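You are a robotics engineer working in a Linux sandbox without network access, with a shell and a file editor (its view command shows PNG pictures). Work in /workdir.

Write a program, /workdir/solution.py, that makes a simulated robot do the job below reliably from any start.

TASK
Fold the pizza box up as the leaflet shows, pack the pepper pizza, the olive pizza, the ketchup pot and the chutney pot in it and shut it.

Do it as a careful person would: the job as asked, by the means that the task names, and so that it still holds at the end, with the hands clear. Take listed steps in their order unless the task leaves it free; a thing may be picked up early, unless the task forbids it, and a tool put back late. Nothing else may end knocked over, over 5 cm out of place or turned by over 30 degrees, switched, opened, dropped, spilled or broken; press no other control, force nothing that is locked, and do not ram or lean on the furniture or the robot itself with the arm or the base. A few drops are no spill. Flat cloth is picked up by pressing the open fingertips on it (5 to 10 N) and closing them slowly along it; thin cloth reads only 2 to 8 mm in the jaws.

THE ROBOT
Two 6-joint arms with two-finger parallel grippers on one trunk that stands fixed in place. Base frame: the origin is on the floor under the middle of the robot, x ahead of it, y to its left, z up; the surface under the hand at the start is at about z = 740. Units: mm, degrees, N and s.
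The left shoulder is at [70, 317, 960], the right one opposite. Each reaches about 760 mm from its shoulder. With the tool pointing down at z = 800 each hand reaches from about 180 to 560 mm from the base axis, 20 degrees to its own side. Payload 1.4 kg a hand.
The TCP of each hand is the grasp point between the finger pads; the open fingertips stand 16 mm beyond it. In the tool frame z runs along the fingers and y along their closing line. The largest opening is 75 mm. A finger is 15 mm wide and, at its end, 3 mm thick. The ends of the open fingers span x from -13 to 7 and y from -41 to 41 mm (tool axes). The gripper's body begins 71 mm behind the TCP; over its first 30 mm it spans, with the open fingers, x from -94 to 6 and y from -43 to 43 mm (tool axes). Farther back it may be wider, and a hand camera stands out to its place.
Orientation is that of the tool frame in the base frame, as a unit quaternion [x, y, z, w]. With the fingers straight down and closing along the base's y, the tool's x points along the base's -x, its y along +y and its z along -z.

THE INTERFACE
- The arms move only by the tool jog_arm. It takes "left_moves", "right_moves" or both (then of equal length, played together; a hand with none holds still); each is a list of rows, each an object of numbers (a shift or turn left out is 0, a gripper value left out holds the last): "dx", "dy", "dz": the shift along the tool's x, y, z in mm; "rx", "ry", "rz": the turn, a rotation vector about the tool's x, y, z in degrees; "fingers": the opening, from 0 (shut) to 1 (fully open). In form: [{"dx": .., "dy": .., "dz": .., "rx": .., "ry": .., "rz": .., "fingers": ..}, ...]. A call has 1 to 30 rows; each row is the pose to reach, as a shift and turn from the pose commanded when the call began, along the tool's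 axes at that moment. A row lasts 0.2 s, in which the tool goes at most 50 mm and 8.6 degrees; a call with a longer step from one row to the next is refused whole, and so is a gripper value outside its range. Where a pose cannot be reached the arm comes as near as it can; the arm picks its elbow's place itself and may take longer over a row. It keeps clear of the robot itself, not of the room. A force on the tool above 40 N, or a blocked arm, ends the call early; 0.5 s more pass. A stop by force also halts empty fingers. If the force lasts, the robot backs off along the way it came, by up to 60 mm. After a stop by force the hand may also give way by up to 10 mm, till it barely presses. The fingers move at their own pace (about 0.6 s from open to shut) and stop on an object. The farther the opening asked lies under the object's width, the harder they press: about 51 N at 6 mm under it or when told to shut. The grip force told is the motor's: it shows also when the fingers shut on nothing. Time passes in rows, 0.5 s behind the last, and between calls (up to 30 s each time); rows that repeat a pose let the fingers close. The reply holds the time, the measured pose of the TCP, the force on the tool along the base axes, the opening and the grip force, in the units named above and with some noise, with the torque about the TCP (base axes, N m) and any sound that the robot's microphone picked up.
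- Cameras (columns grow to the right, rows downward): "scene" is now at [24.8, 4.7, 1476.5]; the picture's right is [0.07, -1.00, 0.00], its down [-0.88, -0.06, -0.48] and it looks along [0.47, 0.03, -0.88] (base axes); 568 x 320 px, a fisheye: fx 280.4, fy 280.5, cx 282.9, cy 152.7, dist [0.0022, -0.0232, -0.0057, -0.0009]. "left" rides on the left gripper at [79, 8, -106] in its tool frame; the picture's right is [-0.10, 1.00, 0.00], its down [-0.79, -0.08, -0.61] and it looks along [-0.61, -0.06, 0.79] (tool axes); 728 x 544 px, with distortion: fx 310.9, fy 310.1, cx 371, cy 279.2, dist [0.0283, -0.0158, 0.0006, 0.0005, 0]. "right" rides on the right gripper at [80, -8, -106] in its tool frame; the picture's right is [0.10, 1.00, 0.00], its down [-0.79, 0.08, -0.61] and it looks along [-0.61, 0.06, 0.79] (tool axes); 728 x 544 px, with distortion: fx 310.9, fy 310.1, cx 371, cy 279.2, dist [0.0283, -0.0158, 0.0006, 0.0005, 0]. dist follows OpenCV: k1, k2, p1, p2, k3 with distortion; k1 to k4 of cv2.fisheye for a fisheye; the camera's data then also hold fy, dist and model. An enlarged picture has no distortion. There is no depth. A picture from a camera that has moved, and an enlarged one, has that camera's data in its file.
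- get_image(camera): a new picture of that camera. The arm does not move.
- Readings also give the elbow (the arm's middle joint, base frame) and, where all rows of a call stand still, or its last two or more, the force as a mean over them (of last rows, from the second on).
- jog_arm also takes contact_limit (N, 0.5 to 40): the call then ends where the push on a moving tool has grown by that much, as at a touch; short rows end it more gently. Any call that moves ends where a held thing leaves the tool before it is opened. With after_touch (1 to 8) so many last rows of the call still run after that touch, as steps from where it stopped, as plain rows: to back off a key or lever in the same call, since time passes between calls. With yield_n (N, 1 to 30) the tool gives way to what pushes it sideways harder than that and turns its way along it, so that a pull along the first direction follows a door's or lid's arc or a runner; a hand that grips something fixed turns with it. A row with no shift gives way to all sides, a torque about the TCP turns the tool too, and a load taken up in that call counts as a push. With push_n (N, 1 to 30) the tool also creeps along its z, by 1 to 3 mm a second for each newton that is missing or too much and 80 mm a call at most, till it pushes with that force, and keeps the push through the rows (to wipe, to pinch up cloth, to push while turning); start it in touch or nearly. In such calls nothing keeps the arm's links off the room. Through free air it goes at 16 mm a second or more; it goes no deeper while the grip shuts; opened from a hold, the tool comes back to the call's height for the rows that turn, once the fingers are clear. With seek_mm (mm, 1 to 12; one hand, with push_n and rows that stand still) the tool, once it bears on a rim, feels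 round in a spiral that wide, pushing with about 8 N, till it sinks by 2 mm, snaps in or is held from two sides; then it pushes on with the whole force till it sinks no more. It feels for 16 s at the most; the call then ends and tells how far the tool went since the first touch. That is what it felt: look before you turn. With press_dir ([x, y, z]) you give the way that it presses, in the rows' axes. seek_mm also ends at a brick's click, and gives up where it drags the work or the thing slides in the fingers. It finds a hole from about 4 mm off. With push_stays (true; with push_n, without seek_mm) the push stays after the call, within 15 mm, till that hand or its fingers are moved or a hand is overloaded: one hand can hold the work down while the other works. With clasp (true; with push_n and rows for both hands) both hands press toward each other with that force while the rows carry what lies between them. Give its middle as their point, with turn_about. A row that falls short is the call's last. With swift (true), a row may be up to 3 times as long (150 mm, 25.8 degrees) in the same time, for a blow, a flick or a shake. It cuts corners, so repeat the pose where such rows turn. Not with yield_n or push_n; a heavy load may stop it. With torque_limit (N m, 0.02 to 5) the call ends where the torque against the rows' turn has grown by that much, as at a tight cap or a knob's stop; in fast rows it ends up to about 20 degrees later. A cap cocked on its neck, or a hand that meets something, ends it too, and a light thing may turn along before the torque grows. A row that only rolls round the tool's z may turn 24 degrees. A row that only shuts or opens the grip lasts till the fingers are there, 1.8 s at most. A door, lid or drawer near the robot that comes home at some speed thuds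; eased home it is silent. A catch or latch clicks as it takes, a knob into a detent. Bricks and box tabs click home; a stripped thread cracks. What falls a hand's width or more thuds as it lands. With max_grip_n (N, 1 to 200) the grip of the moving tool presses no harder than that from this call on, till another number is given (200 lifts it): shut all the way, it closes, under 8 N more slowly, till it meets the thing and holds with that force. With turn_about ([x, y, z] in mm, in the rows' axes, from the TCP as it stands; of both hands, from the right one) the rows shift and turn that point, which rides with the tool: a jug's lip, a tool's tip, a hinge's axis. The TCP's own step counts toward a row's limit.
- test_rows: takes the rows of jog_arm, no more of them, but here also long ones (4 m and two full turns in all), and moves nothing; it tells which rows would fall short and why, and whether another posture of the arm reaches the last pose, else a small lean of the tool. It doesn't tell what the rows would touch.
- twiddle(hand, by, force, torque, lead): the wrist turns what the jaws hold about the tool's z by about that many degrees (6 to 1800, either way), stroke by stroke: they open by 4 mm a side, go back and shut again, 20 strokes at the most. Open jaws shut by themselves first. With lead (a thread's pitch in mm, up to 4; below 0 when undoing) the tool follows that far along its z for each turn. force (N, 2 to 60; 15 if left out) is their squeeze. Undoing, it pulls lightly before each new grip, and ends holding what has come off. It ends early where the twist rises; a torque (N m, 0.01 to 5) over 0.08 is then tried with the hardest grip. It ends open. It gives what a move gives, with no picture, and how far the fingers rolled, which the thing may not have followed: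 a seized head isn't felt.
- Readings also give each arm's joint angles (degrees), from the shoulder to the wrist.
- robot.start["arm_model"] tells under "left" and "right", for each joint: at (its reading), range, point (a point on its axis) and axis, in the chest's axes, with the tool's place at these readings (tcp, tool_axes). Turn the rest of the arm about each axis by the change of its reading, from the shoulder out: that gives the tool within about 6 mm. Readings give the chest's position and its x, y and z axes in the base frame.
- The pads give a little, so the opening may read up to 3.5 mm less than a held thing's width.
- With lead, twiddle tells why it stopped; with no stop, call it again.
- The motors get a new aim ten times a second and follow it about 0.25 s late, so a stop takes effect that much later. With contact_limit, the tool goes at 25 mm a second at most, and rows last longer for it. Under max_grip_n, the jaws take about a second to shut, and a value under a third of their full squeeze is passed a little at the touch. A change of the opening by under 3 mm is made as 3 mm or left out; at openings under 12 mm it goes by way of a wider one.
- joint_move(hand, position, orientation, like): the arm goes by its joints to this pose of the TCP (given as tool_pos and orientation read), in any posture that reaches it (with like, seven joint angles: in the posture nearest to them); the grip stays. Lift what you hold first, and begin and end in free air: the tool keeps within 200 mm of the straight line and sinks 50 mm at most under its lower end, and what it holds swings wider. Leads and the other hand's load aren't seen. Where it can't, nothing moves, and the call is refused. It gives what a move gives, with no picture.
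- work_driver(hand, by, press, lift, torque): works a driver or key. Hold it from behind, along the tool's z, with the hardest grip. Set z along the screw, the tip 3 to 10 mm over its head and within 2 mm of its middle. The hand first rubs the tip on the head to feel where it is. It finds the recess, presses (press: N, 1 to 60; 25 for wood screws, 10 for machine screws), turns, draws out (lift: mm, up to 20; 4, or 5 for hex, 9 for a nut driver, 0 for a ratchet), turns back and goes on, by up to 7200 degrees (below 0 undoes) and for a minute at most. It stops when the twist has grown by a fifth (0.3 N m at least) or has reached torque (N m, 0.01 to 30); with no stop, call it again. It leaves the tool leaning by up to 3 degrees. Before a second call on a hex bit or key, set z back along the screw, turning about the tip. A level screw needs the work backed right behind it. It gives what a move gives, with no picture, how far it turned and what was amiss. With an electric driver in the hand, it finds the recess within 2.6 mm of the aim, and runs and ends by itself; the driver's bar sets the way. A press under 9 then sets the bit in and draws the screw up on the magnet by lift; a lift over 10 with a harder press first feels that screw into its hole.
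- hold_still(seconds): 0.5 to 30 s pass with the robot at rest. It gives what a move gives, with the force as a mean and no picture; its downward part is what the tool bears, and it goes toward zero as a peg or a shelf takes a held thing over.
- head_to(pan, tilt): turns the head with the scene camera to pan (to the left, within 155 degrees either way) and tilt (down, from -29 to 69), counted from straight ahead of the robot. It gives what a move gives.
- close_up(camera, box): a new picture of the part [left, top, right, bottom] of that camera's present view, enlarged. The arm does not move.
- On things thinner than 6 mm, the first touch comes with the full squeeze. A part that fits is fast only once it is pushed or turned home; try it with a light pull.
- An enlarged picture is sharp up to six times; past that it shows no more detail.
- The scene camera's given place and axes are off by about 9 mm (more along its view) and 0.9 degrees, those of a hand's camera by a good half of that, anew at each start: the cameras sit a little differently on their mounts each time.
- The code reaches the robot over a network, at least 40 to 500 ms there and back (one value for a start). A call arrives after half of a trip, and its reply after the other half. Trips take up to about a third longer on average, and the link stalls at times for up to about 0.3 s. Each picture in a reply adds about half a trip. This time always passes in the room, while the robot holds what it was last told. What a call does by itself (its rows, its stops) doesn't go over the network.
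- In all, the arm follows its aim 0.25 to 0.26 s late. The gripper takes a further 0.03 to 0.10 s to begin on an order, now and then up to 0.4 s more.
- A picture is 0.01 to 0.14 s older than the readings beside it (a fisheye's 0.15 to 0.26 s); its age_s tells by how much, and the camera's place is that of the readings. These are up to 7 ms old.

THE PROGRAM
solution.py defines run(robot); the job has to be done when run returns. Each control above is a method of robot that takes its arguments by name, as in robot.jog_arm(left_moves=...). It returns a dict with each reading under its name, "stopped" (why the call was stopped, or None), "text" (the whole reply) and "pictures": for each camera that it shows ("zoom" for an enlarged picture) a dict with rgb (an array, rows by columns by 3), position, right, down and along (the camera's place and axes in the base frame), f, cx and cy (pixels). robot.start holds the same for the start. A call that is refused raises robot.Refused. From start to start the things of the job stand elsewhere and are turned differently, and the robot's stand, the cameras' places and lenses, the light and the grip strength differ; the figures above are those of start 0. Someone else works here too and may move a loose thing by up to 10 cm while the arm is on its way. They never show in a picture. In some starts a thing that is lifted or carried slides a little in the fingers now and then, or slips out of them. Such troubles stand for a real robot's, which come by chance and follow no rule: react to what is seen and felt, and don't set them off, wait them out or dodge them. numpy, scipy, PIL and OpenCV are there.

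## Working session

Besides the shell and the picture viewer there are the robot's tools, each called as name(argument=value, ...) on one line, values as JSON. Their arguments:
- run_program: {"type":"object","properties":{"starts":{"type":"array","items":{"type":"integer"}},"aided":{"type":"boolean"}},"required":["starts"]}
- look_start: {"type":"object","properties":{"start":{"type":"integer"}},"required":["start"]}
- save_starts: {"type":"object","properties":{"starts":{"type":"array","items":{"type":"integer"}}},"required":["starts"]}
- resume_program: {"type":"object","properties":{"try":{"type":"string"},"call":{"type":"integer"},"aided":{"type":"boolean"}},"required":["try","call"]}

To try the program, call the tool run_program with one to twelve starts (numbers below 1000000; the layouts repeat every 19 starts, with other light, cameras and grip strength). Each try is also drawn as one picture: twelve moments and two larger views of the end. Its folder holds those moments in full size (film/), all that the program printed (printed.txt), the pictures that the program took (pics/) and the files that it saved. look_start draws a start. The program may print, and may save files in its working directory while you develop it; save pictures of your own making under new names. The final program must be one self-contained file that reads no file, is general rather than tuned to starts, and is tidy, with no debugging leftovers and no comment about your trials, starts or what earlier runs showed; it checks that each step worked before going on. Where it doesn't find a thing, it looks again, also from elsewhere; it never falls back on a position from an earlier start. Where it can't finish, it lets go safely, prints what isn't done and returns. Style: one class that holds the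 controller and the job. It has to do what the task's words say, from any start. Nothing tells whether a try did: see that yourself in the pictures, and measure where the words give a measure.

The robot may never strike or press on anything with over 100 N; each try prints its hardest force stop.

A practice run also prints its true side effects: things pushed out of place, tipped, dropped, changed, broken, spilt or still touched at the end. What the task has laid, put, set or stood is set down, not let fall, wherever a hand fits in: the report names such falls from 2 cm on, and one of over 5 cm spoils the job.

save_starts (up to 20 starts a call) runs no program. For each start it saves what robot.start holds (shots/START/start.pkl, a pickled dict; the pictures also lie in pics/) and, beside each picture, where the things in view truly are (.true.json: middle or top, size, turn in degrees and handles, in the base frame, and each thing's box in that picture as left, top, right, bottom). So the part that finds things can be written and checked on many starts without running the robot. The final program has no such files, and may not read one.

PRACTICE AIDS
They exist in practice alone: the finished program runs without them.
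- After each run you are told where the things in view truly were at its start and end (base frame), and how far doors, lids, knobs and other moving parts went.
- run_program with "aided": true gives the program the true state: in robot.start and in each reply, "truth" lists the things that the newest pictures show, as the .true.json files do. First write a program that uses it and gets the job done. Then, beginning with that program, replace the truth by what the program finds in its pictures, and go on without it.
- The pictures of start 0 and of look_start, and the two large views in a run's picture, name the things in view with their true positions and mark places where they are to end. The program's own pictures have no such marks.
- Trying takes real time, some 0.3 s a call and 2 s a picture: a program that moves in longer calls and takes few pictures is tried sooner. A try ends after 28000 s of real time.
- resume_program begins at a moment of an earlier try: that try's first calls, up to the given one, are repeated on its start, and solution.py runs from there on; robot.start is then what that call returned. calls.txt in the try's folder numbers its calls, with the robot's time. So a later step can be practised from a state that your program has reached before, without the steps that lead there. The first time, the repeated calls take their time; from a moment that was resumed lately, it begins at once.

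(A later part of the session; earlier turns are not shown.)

run_program(starts=[19,21,24,26,28,29,30,33,36,37], aided=true)

```text
start 19: the program ran to its end; ended at 651 s after 326 calls; force stops 2, the hardest at 49 N; side effects: none; picture: runs/081_start19/film.png
truly, at the start (base frame, mm): pizza box middle [340.0, 123.0, 741.0], turned -179.0 degrees; pepper pizza middle [505.0, 614.0, 755.0], turned -40.0 degrees; pizza box inside top [340.0, 122.0, 743.0], turned -179.0 degrees; olive pizza middle [452.0, 547.0, 755.0], turned -36.0 degrees; ketchup pot middle [355.0, 486.0, 760.0], turned -38.0 degrees; chutney pot middle [415.0, 439.0, 760.0], turned -38.0 degrees; pizza box right back ear middle [215.0, 0.0, 741.0], turned to 0.0 degrees (shut 90.0, open 0.0); pizza box back wall middle [342.0, 1.0, 741.0], turned to -0.0 degrees (shut 90.0, open 0.0); pizza box right side middle [213.0, 121.0, 741.0], turned to 0.0 degrees (shut 90.0, open 0.0); pizza box right lid wing middle [227.0, -121.0, 741.0], turned to 0.0 degrees (shut 90.0, open 0.0); pizza box lid middle [344.0, -115.0, 741.0], turned to 0.0 degrees (shut 90.0, open 0.0); pizza box right front ear middle [211.0, 243.0, 741.0], turned to -0.0 degrees (shut 90.0, open 0.0); pizza box left back ear middle [468.0, 4.0, 741.0], turned to 0.0 degrees (shut 90.0, open 0.0); pizza box front wall middle [337.0, 245.0, 741.0], turned to -0.0 degrees (shut 90.0, open 0.0); pizza box left side middle [466.0, 126.0, 741.0], turned to 0.0 degrees (shut 90.0, open 0.0); pizza box wall top middle [337.0, 273.0, 741.0], turned to -0.0 degrees (shut 90.0, open 0.0)
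truly, at the end (base frame, mm): pizza box middle [366.0, -171.0, 742.0], turned -161.0 degrees; pepper pizza middle [505.0, 614.0, 755.0], turned -40.0 degrees; pizza box inside top [366.0, -172.0, 743.0], turned -161.0 degrees; olive pizza middle [452.0, 547.0, 755.0], turned -36.0 degrees; ketchup pot middle [355.0, 486.0, 760.0], turned -38.0 degrees; chutney pot middle [415.0, 439.0, 760.0], turned -38.0 degrees; pizza box right lid wing middle [336.0, -437.0, 747.0], turned to 17.4 degrees (shut 90.0, open 0.0); pizza box right back ear middle [286.0, -327.0, 742.0], turned to 0.1 degrees (shut 90.0, open 0.0); serving tray middle [441.0, 533.0, 747.0], turned -38.0 degrees; pizza box right side middle [246.0, -213.0, 742.0], turned to 0.0 degrees (shut 90.0, open 0.0); pizza box lid middle [445.0, -395.0, 741.0], turned to -0.0 degrees (shut 90.0, open 0.0)
truly, parts that move: pizza box right back ear turns from 90 (shut) to 0 (open) degrees: 0 at the start, 0 to 0.1 on the way, 0.1 at the end; pizza box back wall turns from 90 (shut) to 0 (open) degrees: -0 at the start, -0.5 to 0.1 on the way, -0 at the end; pizza box right side turns from 90 (shut) to 0 (open) degrees: 0 at the start, 0 to 0 on the way, 0 at the end; pizza box right lid wing turns from 90 (shut) to 0 (open) degrees: 0 at the start, 0 to 43.5 on the way, 17.4 at the end; pizza box lid turns from 90 (shut) to 0 (open) degrees: 0 at the start, -0.1 to 0.1 on the way, -0 at the end; pizza box right front ear turns from 90 (shut) to 0 (open) degrees: -0 at the start, -0 to 0.2 on the way, 0.2 at the end; pizza box left back ear turns from 90 (shut) to 0 (open) degrees: 0 at the start, -71.4 to 0 on the way, -39.6 at the end; pizza box front wall turns from 90 (shut) to 0 (open) degrees: -0 at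 the start, -0 to 0.2 on the way, 0.2 at the end
Not done: right side

start 21: the program ran to its end; ended at 758 s after 349 calls; force stops 0; side effects: none; picture: runs/081_start21/film.png
truly, at the start (base frame, mm): pizza box middle [480.0, -288.0, 741.0], turned 166.0 degrees; pepper pizza middle [434.0, 250.0, 755.0], turned 25.0 degrees; pizza box inside top [479.0, -290.0, 743.0], turned 166.0 degrees; olive pizza middle [473.0, 173.0, 755.0], turned 29.0 degrees; ketchup pot middle [487.0, 60.0, 760.0], turned 27.0 degrees; chutney pot middle [555.0, 94.0, 760.0], turned 27.0 degrees; pizza box right side middle [357.0, -257.0, 741.0], turned to 0.0 degrees (shut 90.0, open 0.0); pizza box right front ear middle [387.0, -138.0, 741.0], turned to -0.0 degrees (shut 90.0, open 0.0); pizza box right back ear middle [327.0, -375.0, 741.0], turned to 0.0 degrees (shut 90.0, open 0.0); pizza box front wall middle [510.0, -170.0, 741.0], turned to -0.0 degrees (shut 90.0, open 0.0); pizza box wall top middle [517.0, -143.0, 741.0], turned to -0.0 degrees (shut 90.0, open 0.0); pizza box inner wall middle [524.0, -116.0, 741.0], turned to 0.0 degrees (shut 90.0, open 0.0); pizza box back wall middle [450.0, -406.0, 741.0], turned to -0.0 degrees (shut 90.0, open 0.0); pizza box left side middle [603.0, -319.0, 741.0], turned to 0.0 degrees (shut 90.0, open 0.0); pizza box right lid wing middle [307.0, -494.0, 741.0], turned to 0.0 degrees (shut 90.0, open 0.0); pizza box left front ear middle [633.0, -200.0, 741.0], turned to -0.0 degrees (shut 90.0, open 0.0)
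truly, at the end (base frame, mm): pizza box middle [389.0, -220.0, 742.0], turned 164.0 degrees; pepper pizza middle [437.0, 276.0, 755.0], turned 23.0 degrees; pizza box inside top [389.0, -222.0, 743.0], turned 164.0 degrees; olive pizza middle [473.0, 198.0, 755.0], turned 27.0 degrees; ketchup pot middle [485.0, 84.0, 760.0], turned 25.0 degrees; chutney pot middle [554.0, 117.0, 760.0], turned 25.0 degrees; pizza box right lid wing middle [213.0, -422.0, 748.0], turned to 17.9 degrees (shut 90.0, open 0.0); pizza box lid flap middle [295.0, -557.0, 747.0], turned to 14.8 degrees (shut 90.0, open 0.0); pizza box lid middle [325.0, -450.0, 741.0], turned to 0.0 degrees (shut 90.0, open 0.0); pizza box right back ear middle [244.0, -298.0, 768.0], turned to -41.9 degrees (shut 90.0, open 0.0); pizza box back wall middle [356.0, -337.0, 742.0], turned to -0.0 degrees (shut 90.0, open 0.0); pizza box left lid wing middle [436.0, -484.0, 743.0], turned to 5.3 degrees (shut 90.0, open 0.0); pizza box right side middle [293.0, -193.0, 767.0], turned to 94.1 degrees (shut 90.0, open 0.0)
truly, parts that move: pizza box right side turns from 90 (shut) to 0 (open) degrees: 0 at the start, 0 to 159.6 on the way, 94.1 at the end; pizza box right front ear turns from 90 (shut) to 0 (open) degrees: -0 at the start, -74.4 to 0.1 on the way, -41.9 at the end; pizza box right back ear turns from 90 (shut) to 0 (open) degrees: 0 at the start, -74.4 to 0 on the way, -41.9 at the end; pizza box front wall turns from 90 (shut) to 0 (open) degrees: -0 at the start, -0 to 0.1 on the way, 0 at the end; pizza box wall top turns from 90 (shut) to 0 (open) degrees: -0 at the start, -0 to 0.1 on the way, 0 at the end; pizza box inner wall turns from 90 (shut) to 0 (open) degrees: 0 at the start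, 0 to 0 on the way, -0 at the end; pizza box back wall turns from 90 (shut) to 0 (open) degrees: -0 at the start, -0.1 to 1.2 on the way, -0 at the end; pizza box left side turns from 90 (shut) to 0 (open) degrees: 0 at the start, 0 to 159 on the way, 94.8 at the end
Not done: right side

start 24: the program ran to its end; ended at 306 s after 167 calls; force stops 0; side effects: none; picture: runs/081_start24/film.png
truly, at the start (base frame, mm): pizza box middle [396.0, -22.0, 741.0], turned 149.0 degrees; pepper pizza middle [697.0, 324.0, 755.0], turned -9.0 degrees; pizza box inside top [395.0, -24.0, 743.0], turned 149.0 degrees; olive pizza middle [687.0, 239.0, 755.0], turned -5.0 degrees; ketchup pot middle [636.0, 136.0, 760.0], turned -7.0 degrees; chutney pot middle [712.0, 127.0, 760.0], turned -7.0 degrees; pizza box right back ear middle [225.0, -62.0, 741.0], turned to 0.0 degrees (shut 90.0, open 0.0); pizza box right side middle [287.0, 42.0, 741.0], turned to 0.0 degrees (shut 90.0, open 0.0); pizza box back wall middle [334.0, -127.0, 741.0], turned to -0.0 degrees (shut 90.0, open 0.0); pizza box right front ear middle [349.0, 148.0, 741.0], turned to -0.0 degrees (shut 90.0, open 0.0); pizza box right lid wing middle [172.0, -171.0, 741.0], turned to 0.0 degrees (shut 90.0, open 0.0); pizza box lid middle [274.0, -227.0, 741.0], turned to 0.0 degrees (shut 90.0, open 0.0); pizza box inner wall middle [486.0, 131.0, 741.0], turned to 0.0 degrees (shut 90.0, open 0.0); pizza box wall top middle [472.0, 107.0, 741.0], turned to -0.0 degrees (shut 90.0, open 0.0); pizza box front wall middle [458.0, 83.0, 741.0], turned to -0.0 degrees (shut 90.0, open 0.0); pizza box left back ear middle [443.0, -191.0, 741.0], turned to 0.0 degrees (shut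 90.0, open 0.0)
truly, at the end (base frame, mm): pizza box middle [400.0, -22.0, 741.0], turned 147.0 degrees; pepper pizza middle [697.0, 324.0, 755.0], turned -9.0 degrees; pizza box inside top [399.0, -23.0, 743.0], turned 147.0 degrees; olive pizza middle [687.0, 239.0, 755.0], turned -5.0 degrees; ketchup pot middle [636.0, 136.0, 760.0], turned -7.0 degrees; chutney pot middle [712.0, 127.0, 760.0], turned -7.0 degrees; pizza box lid flap middle [208.0, -315.0, 742.0], turned to 0.1 degrees (shut 90.0, open 0.0); pizza box left lid wing middle [365.0, -288.0, 747.0], turned to 16.5 degrees (shut 90.0, open 0.0); pizza box lid middle [270.0, -222.0, 742.0], turned to -0.0 degrees (shut 90.0, open 0.0)
truly, parts that move: pizza box right back ear turns from 90 (shut) to 0 (open) degrees: 0 at the start, -35.4 to 0 on the way, -17.9 at the end; pizza box right side turns from 90 (shut) to 0 (open) degrees: 0 at the start, 0 to 148.4 on the way, 88.4 at the end; pizza box back wall turns from 90 (shut) to 0 (open) degrees: -0 at the start, -0 to 0.9 on the way, 0 at the end; pizza box right front ear turns from 90 (shut) to 0 (open) degrees: -0 at the start, -28.5 to 0.1 on the way, -13.5 at the end; pizza box right lid wing turns from 90 (shut) to 0 (open) degrees: 0 at the start, 0 to 0 on the way, 0 at the end; pizza box lid turns from 90 (shut) to 0 (open) degrees: 0 at the start, -0.1 to 0 on the way, -0 at the end; pizza box inner wall turns from 90 (shut) to 0 (open) degrees: 0 at the start, 0 to 0 on the way, -0 at the end; pizza box wall top turns from 90 (shut) to 0 (open) degrees: -0 at the start, -0 to -0 on the way, -0 at the end
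Not done: right side

start 26: the program ran to its end; ended at 681 s after 340 calls; force stops 0; side effects: none; picture: runs/081_start26/film.png
truly, at the start (base frame, mm): pizza box middle [432.0, -180.0, 741.0], turned 141.0 degrees; pepper pizza middle [371.0, 109.0, 755.0], turned 155.0 degrees; pizza box inside top [431.0, -182.0, 743.0], turned 141.0 degrees; olive pizza middle [405.0, 188.0, 755.0], turned 159.0 degrees; ketchup pot middle [482.0, 272.0, 760.0], turned 157.0 degrees; chutney pot middle [412.0, 302.0, 760.0], turned 157.0 degrees; pizza box right side middle [333.0, -101.0, 741.0], turned to 0.0 degrees (shut 90.0, open 0.0); pizza box right back ear middle [258.0, -196.0, 741.0], turned to 0.0 degrees (shut 90.0, open 0.0); serving tray middle [412.0, 205.0, 747.0], turned 157.0 degrees; pizza box right front ear middle [410.0, -6.0, 741.0], turned to 0.0 degrees (shut 90.0, open 0.0); pizza box back wall middle [356.0, -275.0, 741.0], turned to -0.0 degrees (shut 90.0, open 0.0); pizza box front wall middle [508.0, -85.0, 741.0], turned to -0.0 degrees (shut 90.0, open 0.0); pizza box right lid wing middle [190.0, -296.0, 741.0], turned to 0.0 degrees (shut 90.0, open 0.0); pizza box wall top middle [526.0, -63.0, 741.0], turned to -0.0 degrees (shut 90.0, open 0.0); pizza box inner wall middle [544.0, -42.0, 741.0], turned to -0.0 degrees (shut 90.0, open 0.0); pizza box lid middle [283.0, -366.0, 741.0], turned to -0.0 degrees (shut 90.0, open 0.0)
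truly, at the end (base frame, mm): pizza box middle [456.0, -194.0, 742.0], turned 147.0 degrees; pepper pizza middle [371.0, 109.0, 755.0], turned 155.0 degrees; pizza box inside top [455.0, -195.0, 743.0], turned 147.0 degrees; olive pizza middle [405.0, 188.0, 755.0], turned 159.0 degrees; ketchup pot middle [482.0, 272.0, 760.0], turned 157.0 degrees; chutney pot middle [412.0, 302.0, 760.0], turned 157.0 degrees; pizza box lid flap middle [265.0, -486.0, 748.0], turned to 18.6 degrees (shut 90.0, open 0.0); pizza box right lid wing middle [226.0, -333.0, 742.0], turned to 0.0 degrees (shut 90.0, open 0.0); pizza box lid middle [326.0, -393.0, 742.0], turned to -0.0 degrees (shut 90.0, open 0.0); pizza box left lid wing middle [421.0, -459.0, 748.0], turned to 18.6 degrees (shut 90.0, open 0.0); pizza box right back ear middle [295.0, -230.0, 767.0], turned to -29.4 degrees (shut 90.0, open 0.0); pizza box back wall middle [389.0, -296.0, 742.0], turned to 0.0 degrees (shut 90.0, open 0.0)
truly, parts that move: pizza box right side turns from 90 (shut) to 0 (open) degrees: 0 at the start, 0 to 153.3 on the way, 91.4 at the end; pizza box right back ear turns from 90 (shut) to 0 (open) degrees: 0 at the start, -54.2 to 0 on the way, -29.4 at the end; pizza box right front ear turns from 90 (shut) to 0 (open) degrees: 0 at the start, -48.9 to 0 on the way, -26.2 at the end; pizza box back wall turns from 90 (shut) to 0 (open) degrees: -0 at the start, -0.3 to 1.1 on the way, 0 at the end; pizza box front wall turns from 90 (shut) to 0 (open) degrees: -0 at the start, -0 to 0.4 on the way, 0.2 at the end; pizza box right lid wing turns from 90 (shut) to 0 (open) degrees: 0 at the start, 0 to 0 on the way, 0 at the end; pizza box wall top turns from 90 (shut) to 0 (open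) degrees: -0 at the start, -0 to -0 on the way, -0 at the end; pizza box inner wall turns from 90 (shut) to 0 (open) degrees: -0 at the start, -0 to -0 on the way, -0 at the end
Not done: right side

start 28: the program ran to its end; ended at 544 s after 279 calls; force stops 1, the hardest at 40 N; side effects: none; picture: runs/081_start28/film.png
truly, at the start (base frame, mm): pizza box middle [303.0, -124.0, 741.0], turned 148.0 degrees; pepper pizza middle [748.0, 64.0, 755.0], turned -127.0 degrees; pizza box inside top [302.0, -125.0, 743.0], turned 148.0 degrees; olive pizza middle [677.0, 113.0, 755.0], turned -123.0 degrees; ketchup pot middle [610.0, 206.0, 760.0], turned -125.0 degrees; chutney pot middle [567.0, 144.0, 760.0], turned -125.0 degrees; pizza box back wall middle [238.0, -227.0, 741.0], turned to -0.0 degrees (shut 90.0, open 0.0); pizza box left side middle [410.0, -191.0, 741.0], turned to 0.0 degrees (shut 90.0, open 0.0); pizza box right side middle [196.0, -56.0, 741.0], turned to 0.0 degrees (shut 90.0, open 0.0); pizza box front wall middle [368.0, -21.0, 741.0], turned to -0.0 degrees (shut 90.0, open 0.0); pizza box left back ear middle [346.0, -294.0, 741.0], turned to 0.0 degrees (shut 90.0, open 0.0); pizza box wall top middle [383.0, 3.0, 741.0], turned to -0.0 degrees (shut 90.0, open 0.0); pizza box right back ear middle [131.0, -159.0, 741.0], turned to 0.0 degrees (shut 90.0, open 0.0); pizza box right front ear middle [261.0, 47.0, 741.0], turned to -0.0 degrees (shut 90.0, open 0.0); pizza box left front ear middle [475.0, -87.0, 741.0], turned to -0.0 degrees (shut 90.0, open 0.0); pizza box inner wall middle [398.0, 27.0, 741.0], turned to 0.0 degrees (shut 90.0, open 0.0)
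truly, at the end (base frame, mm): pizza box middle [388.0, -70.0, 742.0], turned 131.0 degrees; pepper pizza middle [748.0, 64.0, 755.0], turned -127.0 degrees; pizza box inside top [387.0, -71.0, 743.0], turned 131.0 degrees; olive pizza middle [677.0, 113.0, 755.0], turned -123.0 degrees; ketchup pot middle [610.0, 206.0, 760.0], turned -125.0 degrees; chutney pot middle [567.0, 144.0, 760.0], turned -125.0 degrees; pizza box lid flap middle [122.0, -298.0, 741.0], turned to 0.0 degrees (shut 90.0, open 0.0); pizza box left lid wing middle [281.0, -316.0, 742.0], turned to 0.0 degrees (shut 90.0, open 0.0); pizza box lid middle [207.0, -225.0, 742.0], turned to -0.0 degrees (shut 90.0, open 0.0); box leaflet middle [468.0, -375.0, 873.0], turned -130.0 degrees
truly, parts that move: pizza box back wall turns from 90 (shut) to 0 (open) degrees: -0 at the start, -0 to 1.4 on the way, 0 at the end; pizza box left side turns from 90 (shut) to 0 (open) degrees: 0 at the start, 0 to 158.9 on the way, 94.6 at the end; pizza box right side turns from 90 (shut) to 0 (open) degrees: 0 at the start, 0 to 158.2 on the way, 94.3 at the end; pizza box front wall turns from 90 (shut) to 0 (open) degrees: -0 at the start, -0 to 0.4 on the way, 0 at the end; pizza box left back ear turns from 90 (shut) to 0 (open) degrees: 0 at the start, -72.1 to 0 on the way, -40.3 at the end; pizza box wall top turns from 90 (shut) to 0 (open) degrees: -0 at the start, -0 to -0 on the way, -0 at the end; pizza box right back ear turns from 90 (shut) to 0 (open) degrees: 0 at the start, -70.2 to 0.1 on the way, -39.3 at the end; pizza box right front ear turns from 90 (shut) to 0 (open) degrees: -0 at the start, -70.2 to -0 on the way, -39.3 at the end
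Not done: right side

start 29: the program ran to its end; ended at 645 s after 384 calls; force stops 1, the hardest at 40 N; side effects: none; picture: runs/081_start29/film.png
truly, at the start (base frame, mm): pizza box middle [283.0, -199.0, 741.0], turned 177.0 degrees; pepper pizza middle [404.0, 98.0, 755.0], turned 107.0 degrees; pizza box inside top [283.0, -201.0, 743.0], turned 177.0 degrees; olive pizza middle [485.0, 126.0, 755.0], turned 111.0 degrees; ketchup pot middle [599.0, 125.0, 760.0], turned 109.0 degrees; chutney pot middle [575.0, 197.0, 760.0], turned 109.0 degrees; pizza box left side middle [409.0, -207.0, 741.0], turned to 0.0 degrees (shut 90.0, open 0.0); pizza box front wall middle [290.0, -78.0, 741.0], turned to -0.0 degrees (shut 90.0, open 0.0); pizza box left front ear middle [416.0, -85.0, 741.0], turned to -0.0 degrees (shut 90.0, open 0.0); pizza box back wall middle [276.0, -321.0, 741.0], turned to -0.0 degrees (shut 90.0, open 0.0); pizza box left back ear middle [402.0, -328.0, 741.0], turned to 0.0 degrees (shut 90.0, open 0.0); pizza box inner wall middle [293.0, -22.0, 741.0], turned to 0.0 degrees (shut 90.0, open 0.0); pizza box wall top middle [292.0, -50.0, 741.0], turned to -0.0 degrees (shut 90.0, open 0.0); pizza box right side middle [156.0, -192.0, 741.0], turned to -0.0 degrees (shut 90.0, open 0.0); serving tray middle [502.0, 132.0, 747.0], turned 109.0 degrees; pizza box right front ear middle [164.0, -70.0, 741.0], turned to -0.0 degrees (shut 90.0, open 0.0)
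truly, at the end (base frame, mm): pizza box middle [382.0, -221.0, 742.0], turned 141.0 degrees; pepper pizza middle [404.0, 98.0, 755.0], turned 107.0 degrees; pizza box inside top [381.0, -222.0, 743.0], turned 141.0 degrees; olive pizza middle [485.0, 126.0, 755.0], turned 111.0 degrees; ketchup pot middle [599.0, 125.0, 760.0], turned 109.0 degrees; chutney pot middle [575.0, 197.0, 760.0], turned 109.0 degrees; pizza box lid flap middle [164.0, -494.0, 747.0], turned to 16.8 degrees (shut 90.0, open 0.0); pizza box lid middle [233.0, -407.0, 742.0], turned to -0.0 degrees (shut 90.0, open 0.0); pizza box right lid wing middle [140.0, -337.0, 742.0], turned to 0.1 degrees (shut 90.0, open 0.0); pizza box left lid wing middle [322.0, -482.0, 748.0], turned to 19.5 degrees (shut 90.0, open 0.0); blue t-shirt middle [413.0, 549.0, 772.0], its own corners (two of the hem, then the upper outer ends) [[334.0, 545.0, 741.0], [406.0, 553.0, 741.0], [462.0, 451.0, 741.0], [358.0, 626.0, 741.0]], the middle of its top edge [497.0, 527.0, 745.0], 20% lying open; pizza box right back ear middle [221.0, -246.0, 766.0], turned to -16.1 degrees (shut 90.0, open 0.0); pizza box back wall middle [306.0, -316.0, 742.0], turned to 0.0 degrees (shut 90.0, open 0.0); pizza box left back ear middle [398.0, -384.0, 767.0], turned to -28.5 degrees (shut 90.0, open 0.0)
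truly, parts that move: pizza box left side turns from 90 (shut) to 0 (open) degrees: 0 at the start, 0 to 154.3 on the way, 91 at the end; pizza box front wall turns from 90 (shut) to 0 (open) degrees: -0 at the start, -0 to 0.5 on the way, 0.1 at the end; pizza box left front ear turns from 90 (shut) to 0 (open) degrees: -0 at the start, -57.5 to -0 on the way, -31.2 at the end; pizza box back wall turns from 90 (shut) to 0 (open) degrees: -0 at the start, -0.6 to 0.9 on the way, 0 at the end; pizza box left back ear turns from 90 (shut) to 0 (open) degrees: 0 at the start, -52.6 to 0 on the way, -28.5 at the end; pizza box inner wall turns from 90 (shut) to 0 (open) degrees: 0 at the start, 0 to 0 on the way, -0 at the end; pizza box wall top turns from 90 (shut) to 0 (open) degrees: -0 at the start, -0 to -0 on the way, -0 at the end; pizza box right side turns from 90 (shut) to 0 (open) degrees: -0 at the start, -0 to 147.8 on the way, 88 at the end
Not done: right side

start 30: the program ran to its end; ended at 437 s after 225 calls; force stops 0; side effects: none; picture: runs/081_start30/film.png
truly, at the start (base frame, mm): pizza box middle [323.0, -77.0, 741.0], turned 136.0 degrees; pepper pizza middle [721.0, 257.0, 755.0], turned -62.0 degrees; pizza box inside top [321.0, -78.0, 743.0], turned 136.0 degrees; olive pizza middle [647.0, 214.0, 755.0], turned -58.0 degrees; ketchup pot middle [534.0, 192.0, 760.0], turned -60.0 degrees; chutney pot middle [573.0, 126.0, 760.0], turned -60.0 degrees; pizza box back wall middle [238.0, -165.0, 741.0], turned to -0.0 degrees (shut 90.0, open 0.0); pizza box left side middle [414.0, -165.0, 741.0], turned to 0.0 degrees (shut 90.0, open 0.0); pizza box right side middle [232.0, 11.0, 741.0], turned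 to 0.0 degrees (shut 90.0, open 0.0); pizza box front wall middle [407.0, 10.0, 741.0], turned to -0.0 degrees (shut 90.0, open 0.0); pizza box left back ear middle [329.0, -252.0, 741.0], turned to 0.0 degrees (shut 90.0, open 0.0); pizza box right front ear middle [317.0, 99.0, 741.0], turned to -0.0 degrees (shut 90.0, open 0.0); pizza box wall top middle [427.0, 31.0, 741.0], turned to -0.0 degrees (shut 90.0, open 0.0); pizza box left front ear middle [499.0, -77.0, 741.0], turned to -0.0 degrees (shut 90.0, open 0.0); pizza box inner wall middle [447.0, 51.0, 741.0], turned to 0.0 degrees (shut 90.0, open 0.0); pizza box lid middle [157.0, -248.0, 741.0], turned to 0.0 degrees (shut 90.0, open 0.0)
truly, at the end (base frame, mm): pizza box middle [355.0, -69.0, 742.0], turned 130.0 degrees; pepper pizza middle [721.0, 257.0, 755.0], turned -62.0 degrees; pizza box inside top [354.0, -70.0, 743.0], turned 130.0 degrees; olive pizza middle [647.0, 214.0, 755.0], turned -58.0 degrees; ketchup pot middle [534.0, 192.0, 760.0], turned -60.0 degrees; chutney pot middle [573.0, 126.0, 760.0], turned -60.0 degrees; pizza box left lid wing middle [247.0, -315.0, 742.0], turned to 0.0 degrees (shut 90.0, open 0.0); pizza box lid middle [174.0, -223.0, 742.0], turned to -0.0 degrees (shut 90.0, open 0.0); pizza box left back ear middle [344.0, -233.0, 768.0], turned to -39.6 degrees (shut 90.0, open 0.0)
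truly, parts that move: pizza box back wall turns from 90 (shut) to 0 (open) degrees: -0 at the start, -0 to 1.6 on the way, 0 at the end; pizza box left side turns from 90 (shut) to 0 (open) degrees: 0 at the start, 0 to 158.5 on the way, 94.3 at the end; pizza box right side turns from 90 (shut) to 0 (open) degrees: 0 at the start, 0 to 148.6 on the way, 88.5 at the end; pizza box front wall turns from 90 (shut) to 0 (open) degrees: -0 at the start, -0 to 0.3 on the way, 0 at the end; pizza box left back ear turns from 90 (shut) to 0 (open) degrees: 0 at the start, -70.9 to 0.1 on the way, -39.6 at the end; pizza box right front ear turns from 90 (shut) to 0 (open) degrees: -0 at the start, -28.6 to -0 on the way, -13.3 at the end; pizza box wall top turns from 90 (shut) to 0 (open) degrees: -0 at the start, -0 to -0 on the way, -0 at the end; pizza box left front ear turns from 90 (shut) to 0 (open) degrees: -0 at the start, -70.9 to -0 on the way, -39.6 at the end
Not done: right side

start 33: the program ran to its end; ended at 522 s after 264 calls; force stops 0; side effects: none; picture: runs/081_start33/film.png
truly, at the start (base frame, mm): pizza box middle [387.0, -235.0, 741.0], turned 176.0 degrees; pepper pizza middle [515.0, 113.0, 755.0], turned -111.0 degrees; pizza box inside top [387.0, -237.0, 743.0], turned 176.0 degrees; olive pizza middle [434.0, 141.0, 755.0], turned -107.0 degrees; ketchup pot middle [344.0, 212.0, 760.0], turned -109.0 degrees; chutney pot middle [320.0, 140.0, 760.0], turned -109.0 degrees; pizza box right front ear middle [269.0, -104.0, 741.0], turned to -0.0 degrees (shut 90.0, open 0.0); pizza box front wall middle [395.0, -113.0, 741.0], turned to -0.0 degrees (shut 90.0, open 0.0); pizza box wall top middle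 [397.0, -85.0, 741.0], turned to -0.0 degrees (shut 90.0, open 0.0); pizza box inner wall middle [399.0, -57.0, 741.0], turned to 0.0 degrees (shut 90.0, open 0.0); pizza box right side middle [260.0, -226.0, 741.0], turned to -0.0 degrees (shut 90.0, open 0.0); serving tray middle [417.0, 147.0, 747.0], turned -109.0 degrees; pizza box left front ear middle [521.0, -121.0, 741.0], turned to -0.0 degrees (shut 90.0, open 0.0); pizza box right back ear middle [252.0, -347.0, 741.0], turned to 0.0 degrees (shut 90.0, open 0.0); pizza box left side middle [513.0, -244.0, 741.0], turned to 0.0 degrees (shut 90.0, open 0.0); pizza box back wall middle [378.0, -356.0, 741.0], turned to -0.0 degrees (shut 90.0, open 0.0)
truly, at the end (base frame, mm): pizza box middle [439.0, -215.0, 742.0], turned -169.0 degrees; pepper pizza middle [515.0, 113.0, 755.0], turned -111.0 degrees; pizza box inside top [439.0, -216.0, 743.0], turned -169.0 degrees; olive pizza middle [434.0, 141.0, 755.0], turned -107.0 degrees; ketchup pot middle [344.0, 212.0, 760.0], turned -109.0 degrees; chutney pot middle [320.0, 140.0, 760.0], turned -109.0 degrees; pizza box right lid wing middle [370.0, -474.0, 749.0], turned to 21.6 degrees (shut 90.0, open 0.0); pizza box right back ear middle [349.0, -352.0, 767.0], turned to -25.9 degrees (shut 90.0, open 0.0); pizza box right side middle [339.0, -233.0, 767.0], turned to 90.7 degrees (shut 90.0, open 0.0)
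truly, parts that move: pizza box right front ear turns from 90 (shut) to 0 (open) degrees: -0 at the start, -51.1 to -0 on the way, -27.3 at the end; pizza box front wall turns from 90 (shut) to 0 (open) degrees: -0 at the start, -0 to 0.2 on the way, 0.1 at the end; pizza box wall top turns from 90 (shut) to 0 (open) degrees: -0 at the start, -0 to -0 on the way, -0 at the end; pizza box inner wall turns from 90 (shut) to 0 (open) degrees: 0 at the start, 0 to 0 on the way, -0 at the end; pizza box right side turns from 90 (shut) to 0 (open) degrees: -0 at the start, -0 to 152.4 on the way, 90.7 at the end; pizza box left front ear turns from 90 (shut) to 0 (open) degrees: -0 at the start, -73.8 to -0 on the way, -41.3 at the end; pizza box right back ear turns from 90 (shut) to 0 (open) degrees: 0 at the start, -48.4 to 0.1 on the way, -25.9 at the end; pizza box left side turns from 90 (shut) to 0 (open) degrees: 0 at the start, 0 to 159.4 on the way, 94.8 at the end
Not done: right side

start 36: the program ran to its end; ended at 490 s after 286 calls; force stops 0; side effects: none; picture: runs/081_start36/film.png
truly, at the start (base frame, mm): pizza box middle [436.0, -300.0, 741.0], turned 150.0 degrees; pepper pizza middle [511.0, 205.0, 755.0], turned 0.0 degrees; pizza box inside top [435.0, -301.0, 743.0], turned 150.0 degrees; olive pizza middle [514.0, 119.0, 755.0], turned 4.0 degrees; ketchup pot middle [479.0, 10.0, 760.0], turned 2.0 degrees; chutney pot middle [555.0, 13.0, 760.0], turned 2.0 degrees; pizza box right side middle [326.0, -236.0, 741.0], turned to 0.0 degrees (shut 90.0, open 0.0); pizza box right front ear middle [388.0, -130.0, 741.0], turned to -0.0 degrees (shut 90.0, open 0.0); pizza box right back ear middle [266.0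, -341.0, 741.0], turned to 0.0 degrees (shut 90.0, open 0.0); pizza box front wall middle [497.0, -194.0, 741.0], turned to -0.0 degrees (shut 90.0, open 0.0); blue t-shirt middle [513.0, 449.0, 772.0], its own corners (two of the hem, then the upper outer ends) [[434.0, 445.0, 741.0], [506.0, 453.0, 741.0], [562.0, 351.0, 741.0], [458.0, 526.0, 741.0]], the middle of its top edge [597.0, 427.0, 745.0], 20% lying open; pizza box wall top middle [511.0, -170.0, 741.0], turned to -0.0 degrees (shut 90.0, open 0.0); pizza box inner wall middle [525.0, -146.0, 741.0], turned to 0.0 degrees (shut 90.0, open 0.0); pizza box back wall middle [375.0, -405.0, 741.0], turned to -0.0 degrees (shut 90.0, open 0.0); pizza box left side middle [546.0, -363.0, 741.0], turned to 0.0 degrees (shut 90.0, open 0.0); pizza box right lid wing middle [214.0, -450.0, 741.0], turned to 0.0 degrees (shut 90.0, open 0.0)
truly, at the end (base frame, mm): pizza box middle [365.0, -250.0, 742.0], turned 161.0 degrees; pepper pizza middle [511.0, 205.0, 755.0], turned 0.0 degrees; pizza box inside top [365.0, -251.0, 743.0], turned 161.0 degrees; olive pizza middle [514.0, 119.0, 755.0], turned 4.0 degrees; ketchup pot middle [479.0, 10.0, 760.0], turned 2.0 degrees; chutney pot middle [555.0, 13.0, 760.0], turned 2.0 degrees; pizza box right lid wing middle [177.0, -441.0, 742.0], turned to 0.0 degrees (shut 90.0, open 0.0); pizza box lid flap middle [253.0, -581.0, 747.0], turned to 15.2 degrees (shut 90.0, open 0.0); pizza box lid middle [289.0, -475.0, 742.0], turned to -0.0 degrees (shut 90.0, open 0.0); pizza box right back ear middle [218.0, -324.0, 766.0], turned to -29.6 degrees (shut 90.0, open 0.0); pizza box back wall middle [326.0, -365.0, 742.0], turned to 0.0 degrees (shut 90.0, open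 0.0); pizza box left lid wing middle [397.0, -516.0, 746.0], turned to 14.1 degrees (shut 90.0, open 0.0); pizza box left back ear middle [433.0, -399.0, 767.0], turned to -23.2 degrees (shut 90.0, open 0.0); pizza box right side middle [269.0, -217.0, 767.0], turned to 88.5 degrees (shut 90.0, open 0.0)
truly, parts that move: pizza box right side turns from 90 (shut) to 0 (open) degrees: 0 at the start, 0 to 153.3 on the way, 88.5 at the end; pizza box right front ear turns from 90 (shut) to 0 (open) degrees: -0 at the start, -48.2 to -0 on the way, -25.8 at the end; pizza box right back ear turns from 90 (shut) to 0 (open) degrees: 0 at the start, -54.3 to 0 on the way, -29.6 at the end; pizza box front wall turns from 90 (shut) to 0 (open) degrees: -0 at the start, -0 to 0.3 on the way, 0 at the end; pizza box wall top turns from 90 (shut) to 0 (open) degrees: -0 at the start, -0 to -0 on the way, -0 at the end; pizza box inner wall turns from 90 (shut) to 0 (open) degrees: 0 at the start, 0 to 0 on the way, -0 at the end; pizza box back wall turns from 90 (shut) to 0 (open) degrees: -0 at the start, -0.4 to 0.9 on the way, 0 at the end; pizza box left side turns from 90 (shut) to 0 (open) degrees: 0 at the start, 0 to 151.8 on the way, 90.4 at the end
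Not done: right side

start 37: the program ran to its end; ended at 363 s after 202 calls; force stops 1, the hardest at 40 N; side effects: none; picture: runs/081_start37/film.png
truly, at the start (base frame, mm): pizza box middle [361.0, -158.0, 741.0], turned 115.0 degrees; pepper pizza middle [542.0, 107.0, 755.0], turned 107.0 degrees; pizza box inside top [360.0, -159.0, 743.0], turned 115.0 degrees; olive pizza middle [623.0, 135.0, 755.0], turned 111.0 degrees; ketchup pot middle [738.0, 135.0, 760.0], turned 109.0 degrees; chutney pot middle [713.0, 206.0, 760.0], turned 109.0 degrees; pizza box right back ear middle [198.0, -95.0, 741.0], turned to 0.0 degrees (shut 90.0, open 0.0); pizza box right side middle [307.0, -43.0, 741.0], turned to 0.0 degrees (shut 90.0, open 0.0); pizza box back wall middle [251.0, -210.0, 741.0], turned to -0.0 degrees (shut 90.0, open 0.0); pizza box right lid wing middle [93.0, -155.0, 741.0], turned to 0.0 degrees (shut 90.0, open 0.0); pizza box right front ear middle [419.0, 8.0, 741.0], turned to -0.0 degrees (shut 90.0, open 0.0); pizza box lid middle [145.0, -259.0, 741.0], turned to -0.0 degrees (shut 90.0, open 0.0); pizza box front wall middle [471.0, -107.0, 741.0], turned to -0.0 degrees (shut 90.0, open 0.0); pizza box wall top middle [497.0, -95.0, 741.0], turned to -0.0 degrees (shut 90.0, open 0.0); pizza box left back ear middle [305.0, -324.0, 741.0], turned to 0.0 degrees (shut 90.0, open 0.0); pizza box left side middle [415.0, -273.0, 741.0], turned to 0.0 degrees (shut 90.0, open 0.0)
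truly, at the end (base frame, mm): pizza box middle [356.0, -153.0, 742.0], turned 113.0 degrees; pepper pizza middle [542.0, 107.0, 755.0], turned 107.0 degrees; pizza box inside top [354.0, -154.0, 743.0], turned 113.0 degrees; olive pizza middle [623.0, 135.0, 755.0], turned 111.0 degrees; ketchup pot middle [738.0, 135.0, 760.0], turned 109.0 degrees; chutney pot middle [713.0, 206.0, 760.0], turned 109.0 degrees; pizza box left lid wing middle [179.0, -355.0, 742.0], turned to 0.0 degrees (shut 90.0, open 0.0); pizza box left back ear middle [296.0, -307.0, 768.0], turned to -39.5 degrees (shut 90.0, open 0.0); pizza box lid middle [137.0, -247.0, 742.0], turned to -0.0 degrees (shut 90.0, open 0.0); pizza box back wall middle [244.0, -201.0, 742.0], turned to 0.0 degrees (shut 90.0, open 0.0)
truly, parts that move: pizza box right back ear turns from 90 (shut) to 0 (open) degrees: 0 at the start, -66.2 to 0.1 on the way, -36.4 at the end; pizza box right side turns from 90 (shut) to 0 (open) degrees: 0 at the start, 0 to 157 on the way, 93.4 at the end; pizza box back wall turns from 90 (shut) to 0 (open) degrees: -0 at the start, -0.4 to 0.9 on the way, 0 at the end; pizza box right lid wing turns from 90 (shut) to 0 (open) degrees: 0 at the start, 0 to 0 on the way, -0 at the end; pizza box right front ear turns from 90 (shut) to 0 (open) degrees: -0 at the start, -66.3 to 0.1 on the way, -36.4 at the end; pizza box lid turns from 90 (shut) to 0 (open) degrees: -0 at the start, -0 to -0 on the way, -0 at the end; pizza box front wall turns from 90 (shut) to 0 (open) degrees: -0 at the start, -0 to 0.5 on the way, 0.1 at the end; pizza box wall top turns from 90 (shut) to 0 (open) degrees: -0 at the start, -0 to -0 on the way, -0 at the end
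Not done: right side
```

```bash
cd /workdir
grep -h CATCH runs/081_start*/log.txt | sed -E 's/^\[[0-9 s]*\] CATCH //' | awk '$6<3' | sort -s -k1,1 | awk '{printf "%s %s%s %s top%s | ", $1,$3,$4,$2,$10; for(i=16;i<=NF;i++) if($i ~ /^(press|soft|sq|1[0-9]|probe):/) printf "%s ", $i; print ""}' | sed -E 's/,f[0-9]+//g; s/,a-?0 / /g; s/press:/P/; s/soft:/S/; s/sq:/Q/; s/probe:/B/; s/dz//g' | cut -c1-130
```

```text
A r0 F top50 | P-3.8,d26,w75,g0 Q-3.9,d27,w70,g20,a1 17:7.8,d29,w69,g17,a15 
A r0 LW top18 | P-3.3,d26,w75,g0 Q-3.3,d26,w67,g18,a1 17:8.5,d26,w66,g17,a18 
A r0 LW top30 | P-3.1,d24,w75,g1,a2 Q-3.1,d22,w62,g15,a2 
A r0 LW top17 | P-3.3,d29,w74,g0 Q-2.5,d27,w67,g16 17:8.7,d29,w66,g16,a17 
A r13 RW top0 | P-2.2,d23,w75,g0 Q-1.4,d22,w68,g15,a1 17:8.4,d21,w59,g0 
A r13 RW top17 | P-1.7,d19,w75,g0 Q-1.4,d17,w66,g15 17:9.4,d17,w60,g12,a17 
A r0 LS top48 | P-3.0,d18,w75,g0 Q-2.8,d18,w70,g16 17:10.6,d20,w69,g17,a16 
A r0 RS top28 | P-1.8,d16,w74,g0 Q-1.9,d14,w66,g17 17:10.6,d17,w65,g16,a15 
A r13 F top46 | P-1.1,d25,w74,g0,a1 Q-0.7,d19,w64,g12,a1 18:9.9,d18,w59,g11,a16 
A r0 LS top17 | P-3.7,d21,w75,g0 Q-3.4,d20,w67,g16 17:10.2,d22,w66,g17,a17 
A r0 RS top16 | P-1.7,d15,w75,g0 Q-1.7,d15,w69,g17 17:11.9,d17,w68,g17,a16 
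A r0 LS top30 | P-3.1,d19,w74,g0 Q-3.0,d18,w66,g16 17:10.3,d20,w65,g15,a17 
A r0 LW top2 | P-3.1,d25,w75,g0 Q-3.4,d25,w66,g20 17:7.9,d22,w58,g0,a2 
A r0 LW top46 | P-3.2,d28,w75,g0,a2 Q-3.4,d27,w66,g20,a2 19:8.4,d23,w60,g10,a19 
A r0 LS top30 | P-2.6,d15,w75,g0 Q-2.5,d14,w65,g17 17:11.2,d15,w64,g17,a17 
A r0 F top16 | P-1.6,d24,w74,g0 Q-1.2,d22,w69,g17 17:9.4,d24,w68,g17,a16 
B l0 LS top16 | P-2.0,d17,w75,g0 Q-1.9,d17,w67,g14,a1 17:11.0,d16,w63,g15,a16 
B r0 LS top17 | P-1.8,d17,w75,g0 Q-2.3,d15,w64,g11 17:11.2,d17,w63,g13,a17 
B r0 LW top0 | P-1.6,d24,w75,g0 Q-1.7,d23,w63,g14,a1 17:7.4,d24,w54,g0 
B r0 LS top0 | P-2.3,d18,w75,g0 Q-2.3,d17,w66,g14 17:9.5,d18,w59,g0 
B r0 LS top0 | P-2.2,d23,w75,g0 Q-2.2,d23,w70,g15 17:9.8,d23,w62,g0 
B r0 LS top0 | P-2.1,d19,w75,g0 Q-1.9,d18,w66,g15 17:9.2,d18,w57,g0 
B r0 F top29 | P-1.9,d23,w75,g0 Q-1.8,d22,w66,g16 17:8.5,d24,w65,g14,a15 
B r0 LS top0 | P-2.7,d19,w75,g0 Q-2.5,d19,w66,g14 17:9.6,d19,w59,g0 
B r0 RS top29 | P-1.5,d15,w75,g0 Q-1.5,d14,w66,g15 17:11.4,d16,w64,g14,a16 
B r0 RS top15 | P-1.2,d16,w75,g0 Q-1.0,d14,w65,g16 17:11.0,d16,w65,g11,a15 
B r0 LW top0 | P-2.4,d25,w75,g0 Q-2.3,d25,w67,g15 17:7.5,d25,w58,g0 
C r0 F top30 | P-2.9,d23,w74,g0 S-2.3,d21,w69,g6 Q-1.6,d21,w63,g16,a1 17:9.2,d22,w62,g11,a17 
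C r0 LW top0 | P-4.2,d24,w74,g0 S-2.8,d16,w60,g2 Q-1.6,d16,w60,g0 17:7.5,d18,w51,g0 
C r0 RS top17 | P-3.5,d16,w74,g0 S-2.1,d9,w64,g12 Q-1.5,d10,w63,g12,a1 17:11.9,d12,w62,g13,a17 
C r13 F top15 | P-3.4,d24,w74,g0 S-1.4,d14,w61,g7 Q-1.2,d14,w60,g9 17:9.7,d15,w57,g11,a15 
C r0 LW top0 | P-4.7,d25,w74,g0 S-3.1,d17,w60,g4 Q-1.7,d17,w60,g0 17:7.5,d18,w52,g0 
C r0 RS top18 | P-2.7,d15,w74,g0,a1 S-1.8,d8,w62,g6,a1 Q-1.6,d9,w60,g8,a1 18:11.8,d11,w60,g14,a18 
C r0 LS top30 | P-5.1,d17,w74,g0 S-3.1,d7,w60,g5 Q-1.8,d7,w60,g4,a2 17:11.4,d9,w59,g14,a18 
C r0 RW top46 | P-4.8,d24,w75,g0 S-4.4,d24,w68,g11,a1 Q-2.7,d24,w68,g14,a3 17:8.8,d25,w67,g14,a15 
C r0 LW top18 | P-5.5,d28,w74,g0 S-2.9,d17,w60,g6 Q-1.3,d17,w60,g7,a2 17:9.3,d20,w59,g11,a18 
C r0 RS top16 | P-2.8,d15,w74,g0,a1 S-1.8,d7,w59,g5 Q-1.6,d9,w59,g4,a1 18:11.1,d12,w58,g12,a16 
D r0 LS top1 | B-5.9,d17,w74,g0 P-5.6,d17,w74,g0 S-3.2,d5,w58,g0 Q-2.5,d6,w58,g0 17:9.2,d8,w50,g0,a1 
D r0 RS top2 | B-6.5,d18,w74,g0,a1 P-6.3,d18,w74,g0,a1 S-2.7,d3,w58,g0,a1 Q-2.4,d4,w58,g0,a1 18:8.8,d7,w49,g0,a2 
D r0 RS top2 | B-5.7,d17,w74,g0,a2 P-4.8,d18,w74,g0,a2 S-2.4,d5,w59,g3,a2 Q-2.1,d7,w59,g3,a2 19:9.4,d8,w49,g0,a2 
D r0 LS top0 | B-7.1,d16,w74,g0 P-7.4,d16,w74,g0 S-3.6,d2,w60,g0 Q-3.1,d3,w60,g0 17:9.2,d4,w51,g0 
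D r0 LS top0 | B-7.1,d17,w74,g0 P-7.6,d17,w74,g0 S-3.9,d3,w60,g0 Q-2.8,d3,w60,g0 17:9.3,d5,w50,g0 
D r0 RS top1 | B-5.3,d14,w74,g0 P-4.3,d15,w74,g0 S-1.8,d4,w59,g6 Q-1.7,d5,w58,g0 17:9.3,d8,w49,g0,a1 
D r0 RS top16 | B-5.3,d15,w74,g0 P-4.2,d15,w74,g0 S-2.0,d4,w60,g4 Q-1.8,d6,w60,g4 17:11.3,d8,w57,g8,a16 
D r0 F top39 | B-6.4,d23,w74,g0 P-6.2,d23,w74,g0 S-3.1,d11,w60,g0 Q-2.3,d12,w60,g0 17:8.2,d13,w53,g12,a15 
D r0 LS top0 | B-7.5,d17,w74,g0 P-8.0,d16,w74,g0 S-4.4,d3,w60,g0 Q-3.2,d3,w60,g0 17:9.2,d4,w51,g0 
D r0 LS top18 | B-5.4,d17,w74,g0 P-5.2,d17,w74,g0 S-2.8,d9,w63,g6 Q-2.3,d9,w61,g13 17:11.6,d11,w60,g11,a18 
D r0 RS top1 | B-5.6,d15,w74,g0 P-4.9,d16,w74,g0 S-2.2,d2,w58,g0 Q-2.0,d4,w58,g0 17:9.5,d6,w50,g0,a1 
E r0 RW top16 | P-2.4,d23,w74,g0 Q-0.9,d14,w62,g7 17:10.0,d16,w59,g11,a16 
E r13 RS top48 | P-2.9,d17,w74,g0 Q-2.1,d15,w70,g12,a1 17:12.0,d18,w70,g15,a15 
E r0 LW top30 | P-3.4,d25,w74,g0 Q-3.1,d22,w69,g14 17:9.0,d25,w68,g16,a17 
E r0 LS top31 | P-4.2,d20,w74,g0,a1 Q-3.1,d16,w65,g16,a1 18:10.4,d18,w64,g11,a17 
E r0 LW top18 | P-4.3,d30,w74,g0 Q-2.9,d24,w65,g14 17:8.8,d26,w64,g9,a18 
E r0 LS top0 | P-3.7,d17,w75,g0 Q-3.4,d15,w66,g14 17:8.6,d16,w57,g0 
E r0 LW top16 | P-3.9,d24,w74,g0 Q-2.9,d19,w61,g11 17:8.6,d21,w60,g14,a16 
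```

```bash
cd /workdir; grep -h CATCH runs/081_start*/log.txt | sed -E 's/^\[[0-9 s]*\] CATCH //' | awk '$6>=3' | sort -s -k1,1 | awk '{printf "%s:%s>%s ", $1,$6,$12}'; echo;  grep -h CATCH runs/081_start*/log.txt | sed -E 's/^\[[0-9 s]*\] CATCH //' | awk '$6<3 && $1=="A"' | awk '{printf "%s:%s>%s ", $1,$6,$12}'; echo; grep -h -E "TROUBLE" runs/081_start*/log.txt | cut -c1-170; tmp/g 081_start19 0 400 "right side|TROUBLE|STOPPED.*force" 200 | head -20
```

```text
A:8>15 A:4>4 A:3>18 A:8>9 A:8>14 B:7>17 B:9>20 B:9>17 B:4>19 B:5>20 B:6>13 C:4>5 D:6>6 E:9>11 E:8>12 E:5>15 E:8>16 
A:0>22 A:0>2 A:2>10 A:0>4 A:0>0 A:0>3 A:0>21 A:0>9 A:1>19 A:0>8 A:0>1 A:0>11 A:0>2 A:2>19 A:0>10 A:0>5 
[52 106s] TROUBLE Trouble('the arm was stopped: stopped in row 3 (left hand): the force on the tool passed its limit at 40 N (the readings are from after the stop); the c
[103 222s] TROUBLE Trouble('no hand can get at it')
[245 475s] TROUBLE Trouble('no hand can get at it')
[321 644s] TROUBLE Trouble('the arm was stopped: stopped in row 7 (right hand): the force on the tool passed its limit at 49 N (the readings are from after the stop); the
[267 532s] TROUBLE Trouble('no hand can get at it')
[157 264s] TROUBLE Trouble('the arm was stopped: stopped in row 1 (right hand): the force on the tool passed its limit at 40 N (the readings are from after the stop); the
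[155 254s] TROUBLE Trouble('the arm was stopped: stopped in row 2 (right hand): the force on the tool passed its limit at 40 N (the readings are from after the stop); the
[108 179s] TROUBLE Trouble('the arm was stopped: stopped in row 3 (right hand): the force on the tool passed its limit at 40 N (the readings are from after the stop); the
52 STOPPED  3 (left hand): the force on the tool passed its limit a [([3.4, -1.0, -2.6], ([-146.4, -55.7, 14.8]))]
52 TROUBLE Trouble('the arm was stopped:  3 (left hand): the force on the tool passed its limit at 40 N (the readings are from after the stop)')
57 place right side inf 2.7 [352.5 -170.2 212.3] box [332.5 129.8 182.3]
57 slide right side 1.0 8 r{'spot': [-40.0, 50.0, 3.0]} box [332.5 129.8 182.3]
73 place right side inf 1.92 [352.1 -183.9 205.6] box [352.1 -63.9 183 ]
73 slide right side 1.0 8 r{'spot': [-40.0, -40.0, 3.0]} box [352.1 -63.9 183 ]
88 place right side inf 1.73 [345.9 -173.5 213.2] box [345.9 -133.5 183.2]
88 slide right side 1.0 8 r{'spot': [-40.0, -40.0, 3.0]} box [345.9 -133.5 183.2]
103 TROUBLE Trouble('no hand can get at it')
206 LOOKED right side RW=17 LS=22 LW=10 F=22 box[325 -163 -178] SEEN F16 RW13 LS20 LW7
206 place right side inf 1.72 [364.6 -176.4 212.4] box [324.6 -156.4 182.4]
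206 slide right side 1.0 8 r{'spot': [-40.0, -40.0, 3.0]} box [324.6 -156.4 182.4]
219 place right side inf 1.58 [357.8 -181.4 205 ] box [337.8 -161.4 182.5]
219 slide right side 1.0 8 r{'spot': [-40.0, -40.0, 3.0]} box [337.8 -161.4 182.5]
233 place right side inf 1.6 [364.7 -189.8 204.5] box [344.7 -169.8 182 ]
233 slide right side 1.0 8 r{'spot': [-40.0, -40.0, 3.0]} box [344.7 -169.8 182 ]
245 TROUBLE Trouble('no hand can get at it')
285 LOOKED right side RW=17 LBE=-40 LS=94 LFE=-40 LW=10 F=22 box[288 -171 -168] SEEN F17 RW14 LS95 LFE-44 LW7
285 place right side inf 1.59 [367.3 -164.5 199.8] box [287.3 -164.5 192.3]
285 slide right side 0.0 8 r{'spot': [-98.9, -55.0, 30.8], 'side': 'left'} box [287.3 -164.5 192.3]
```

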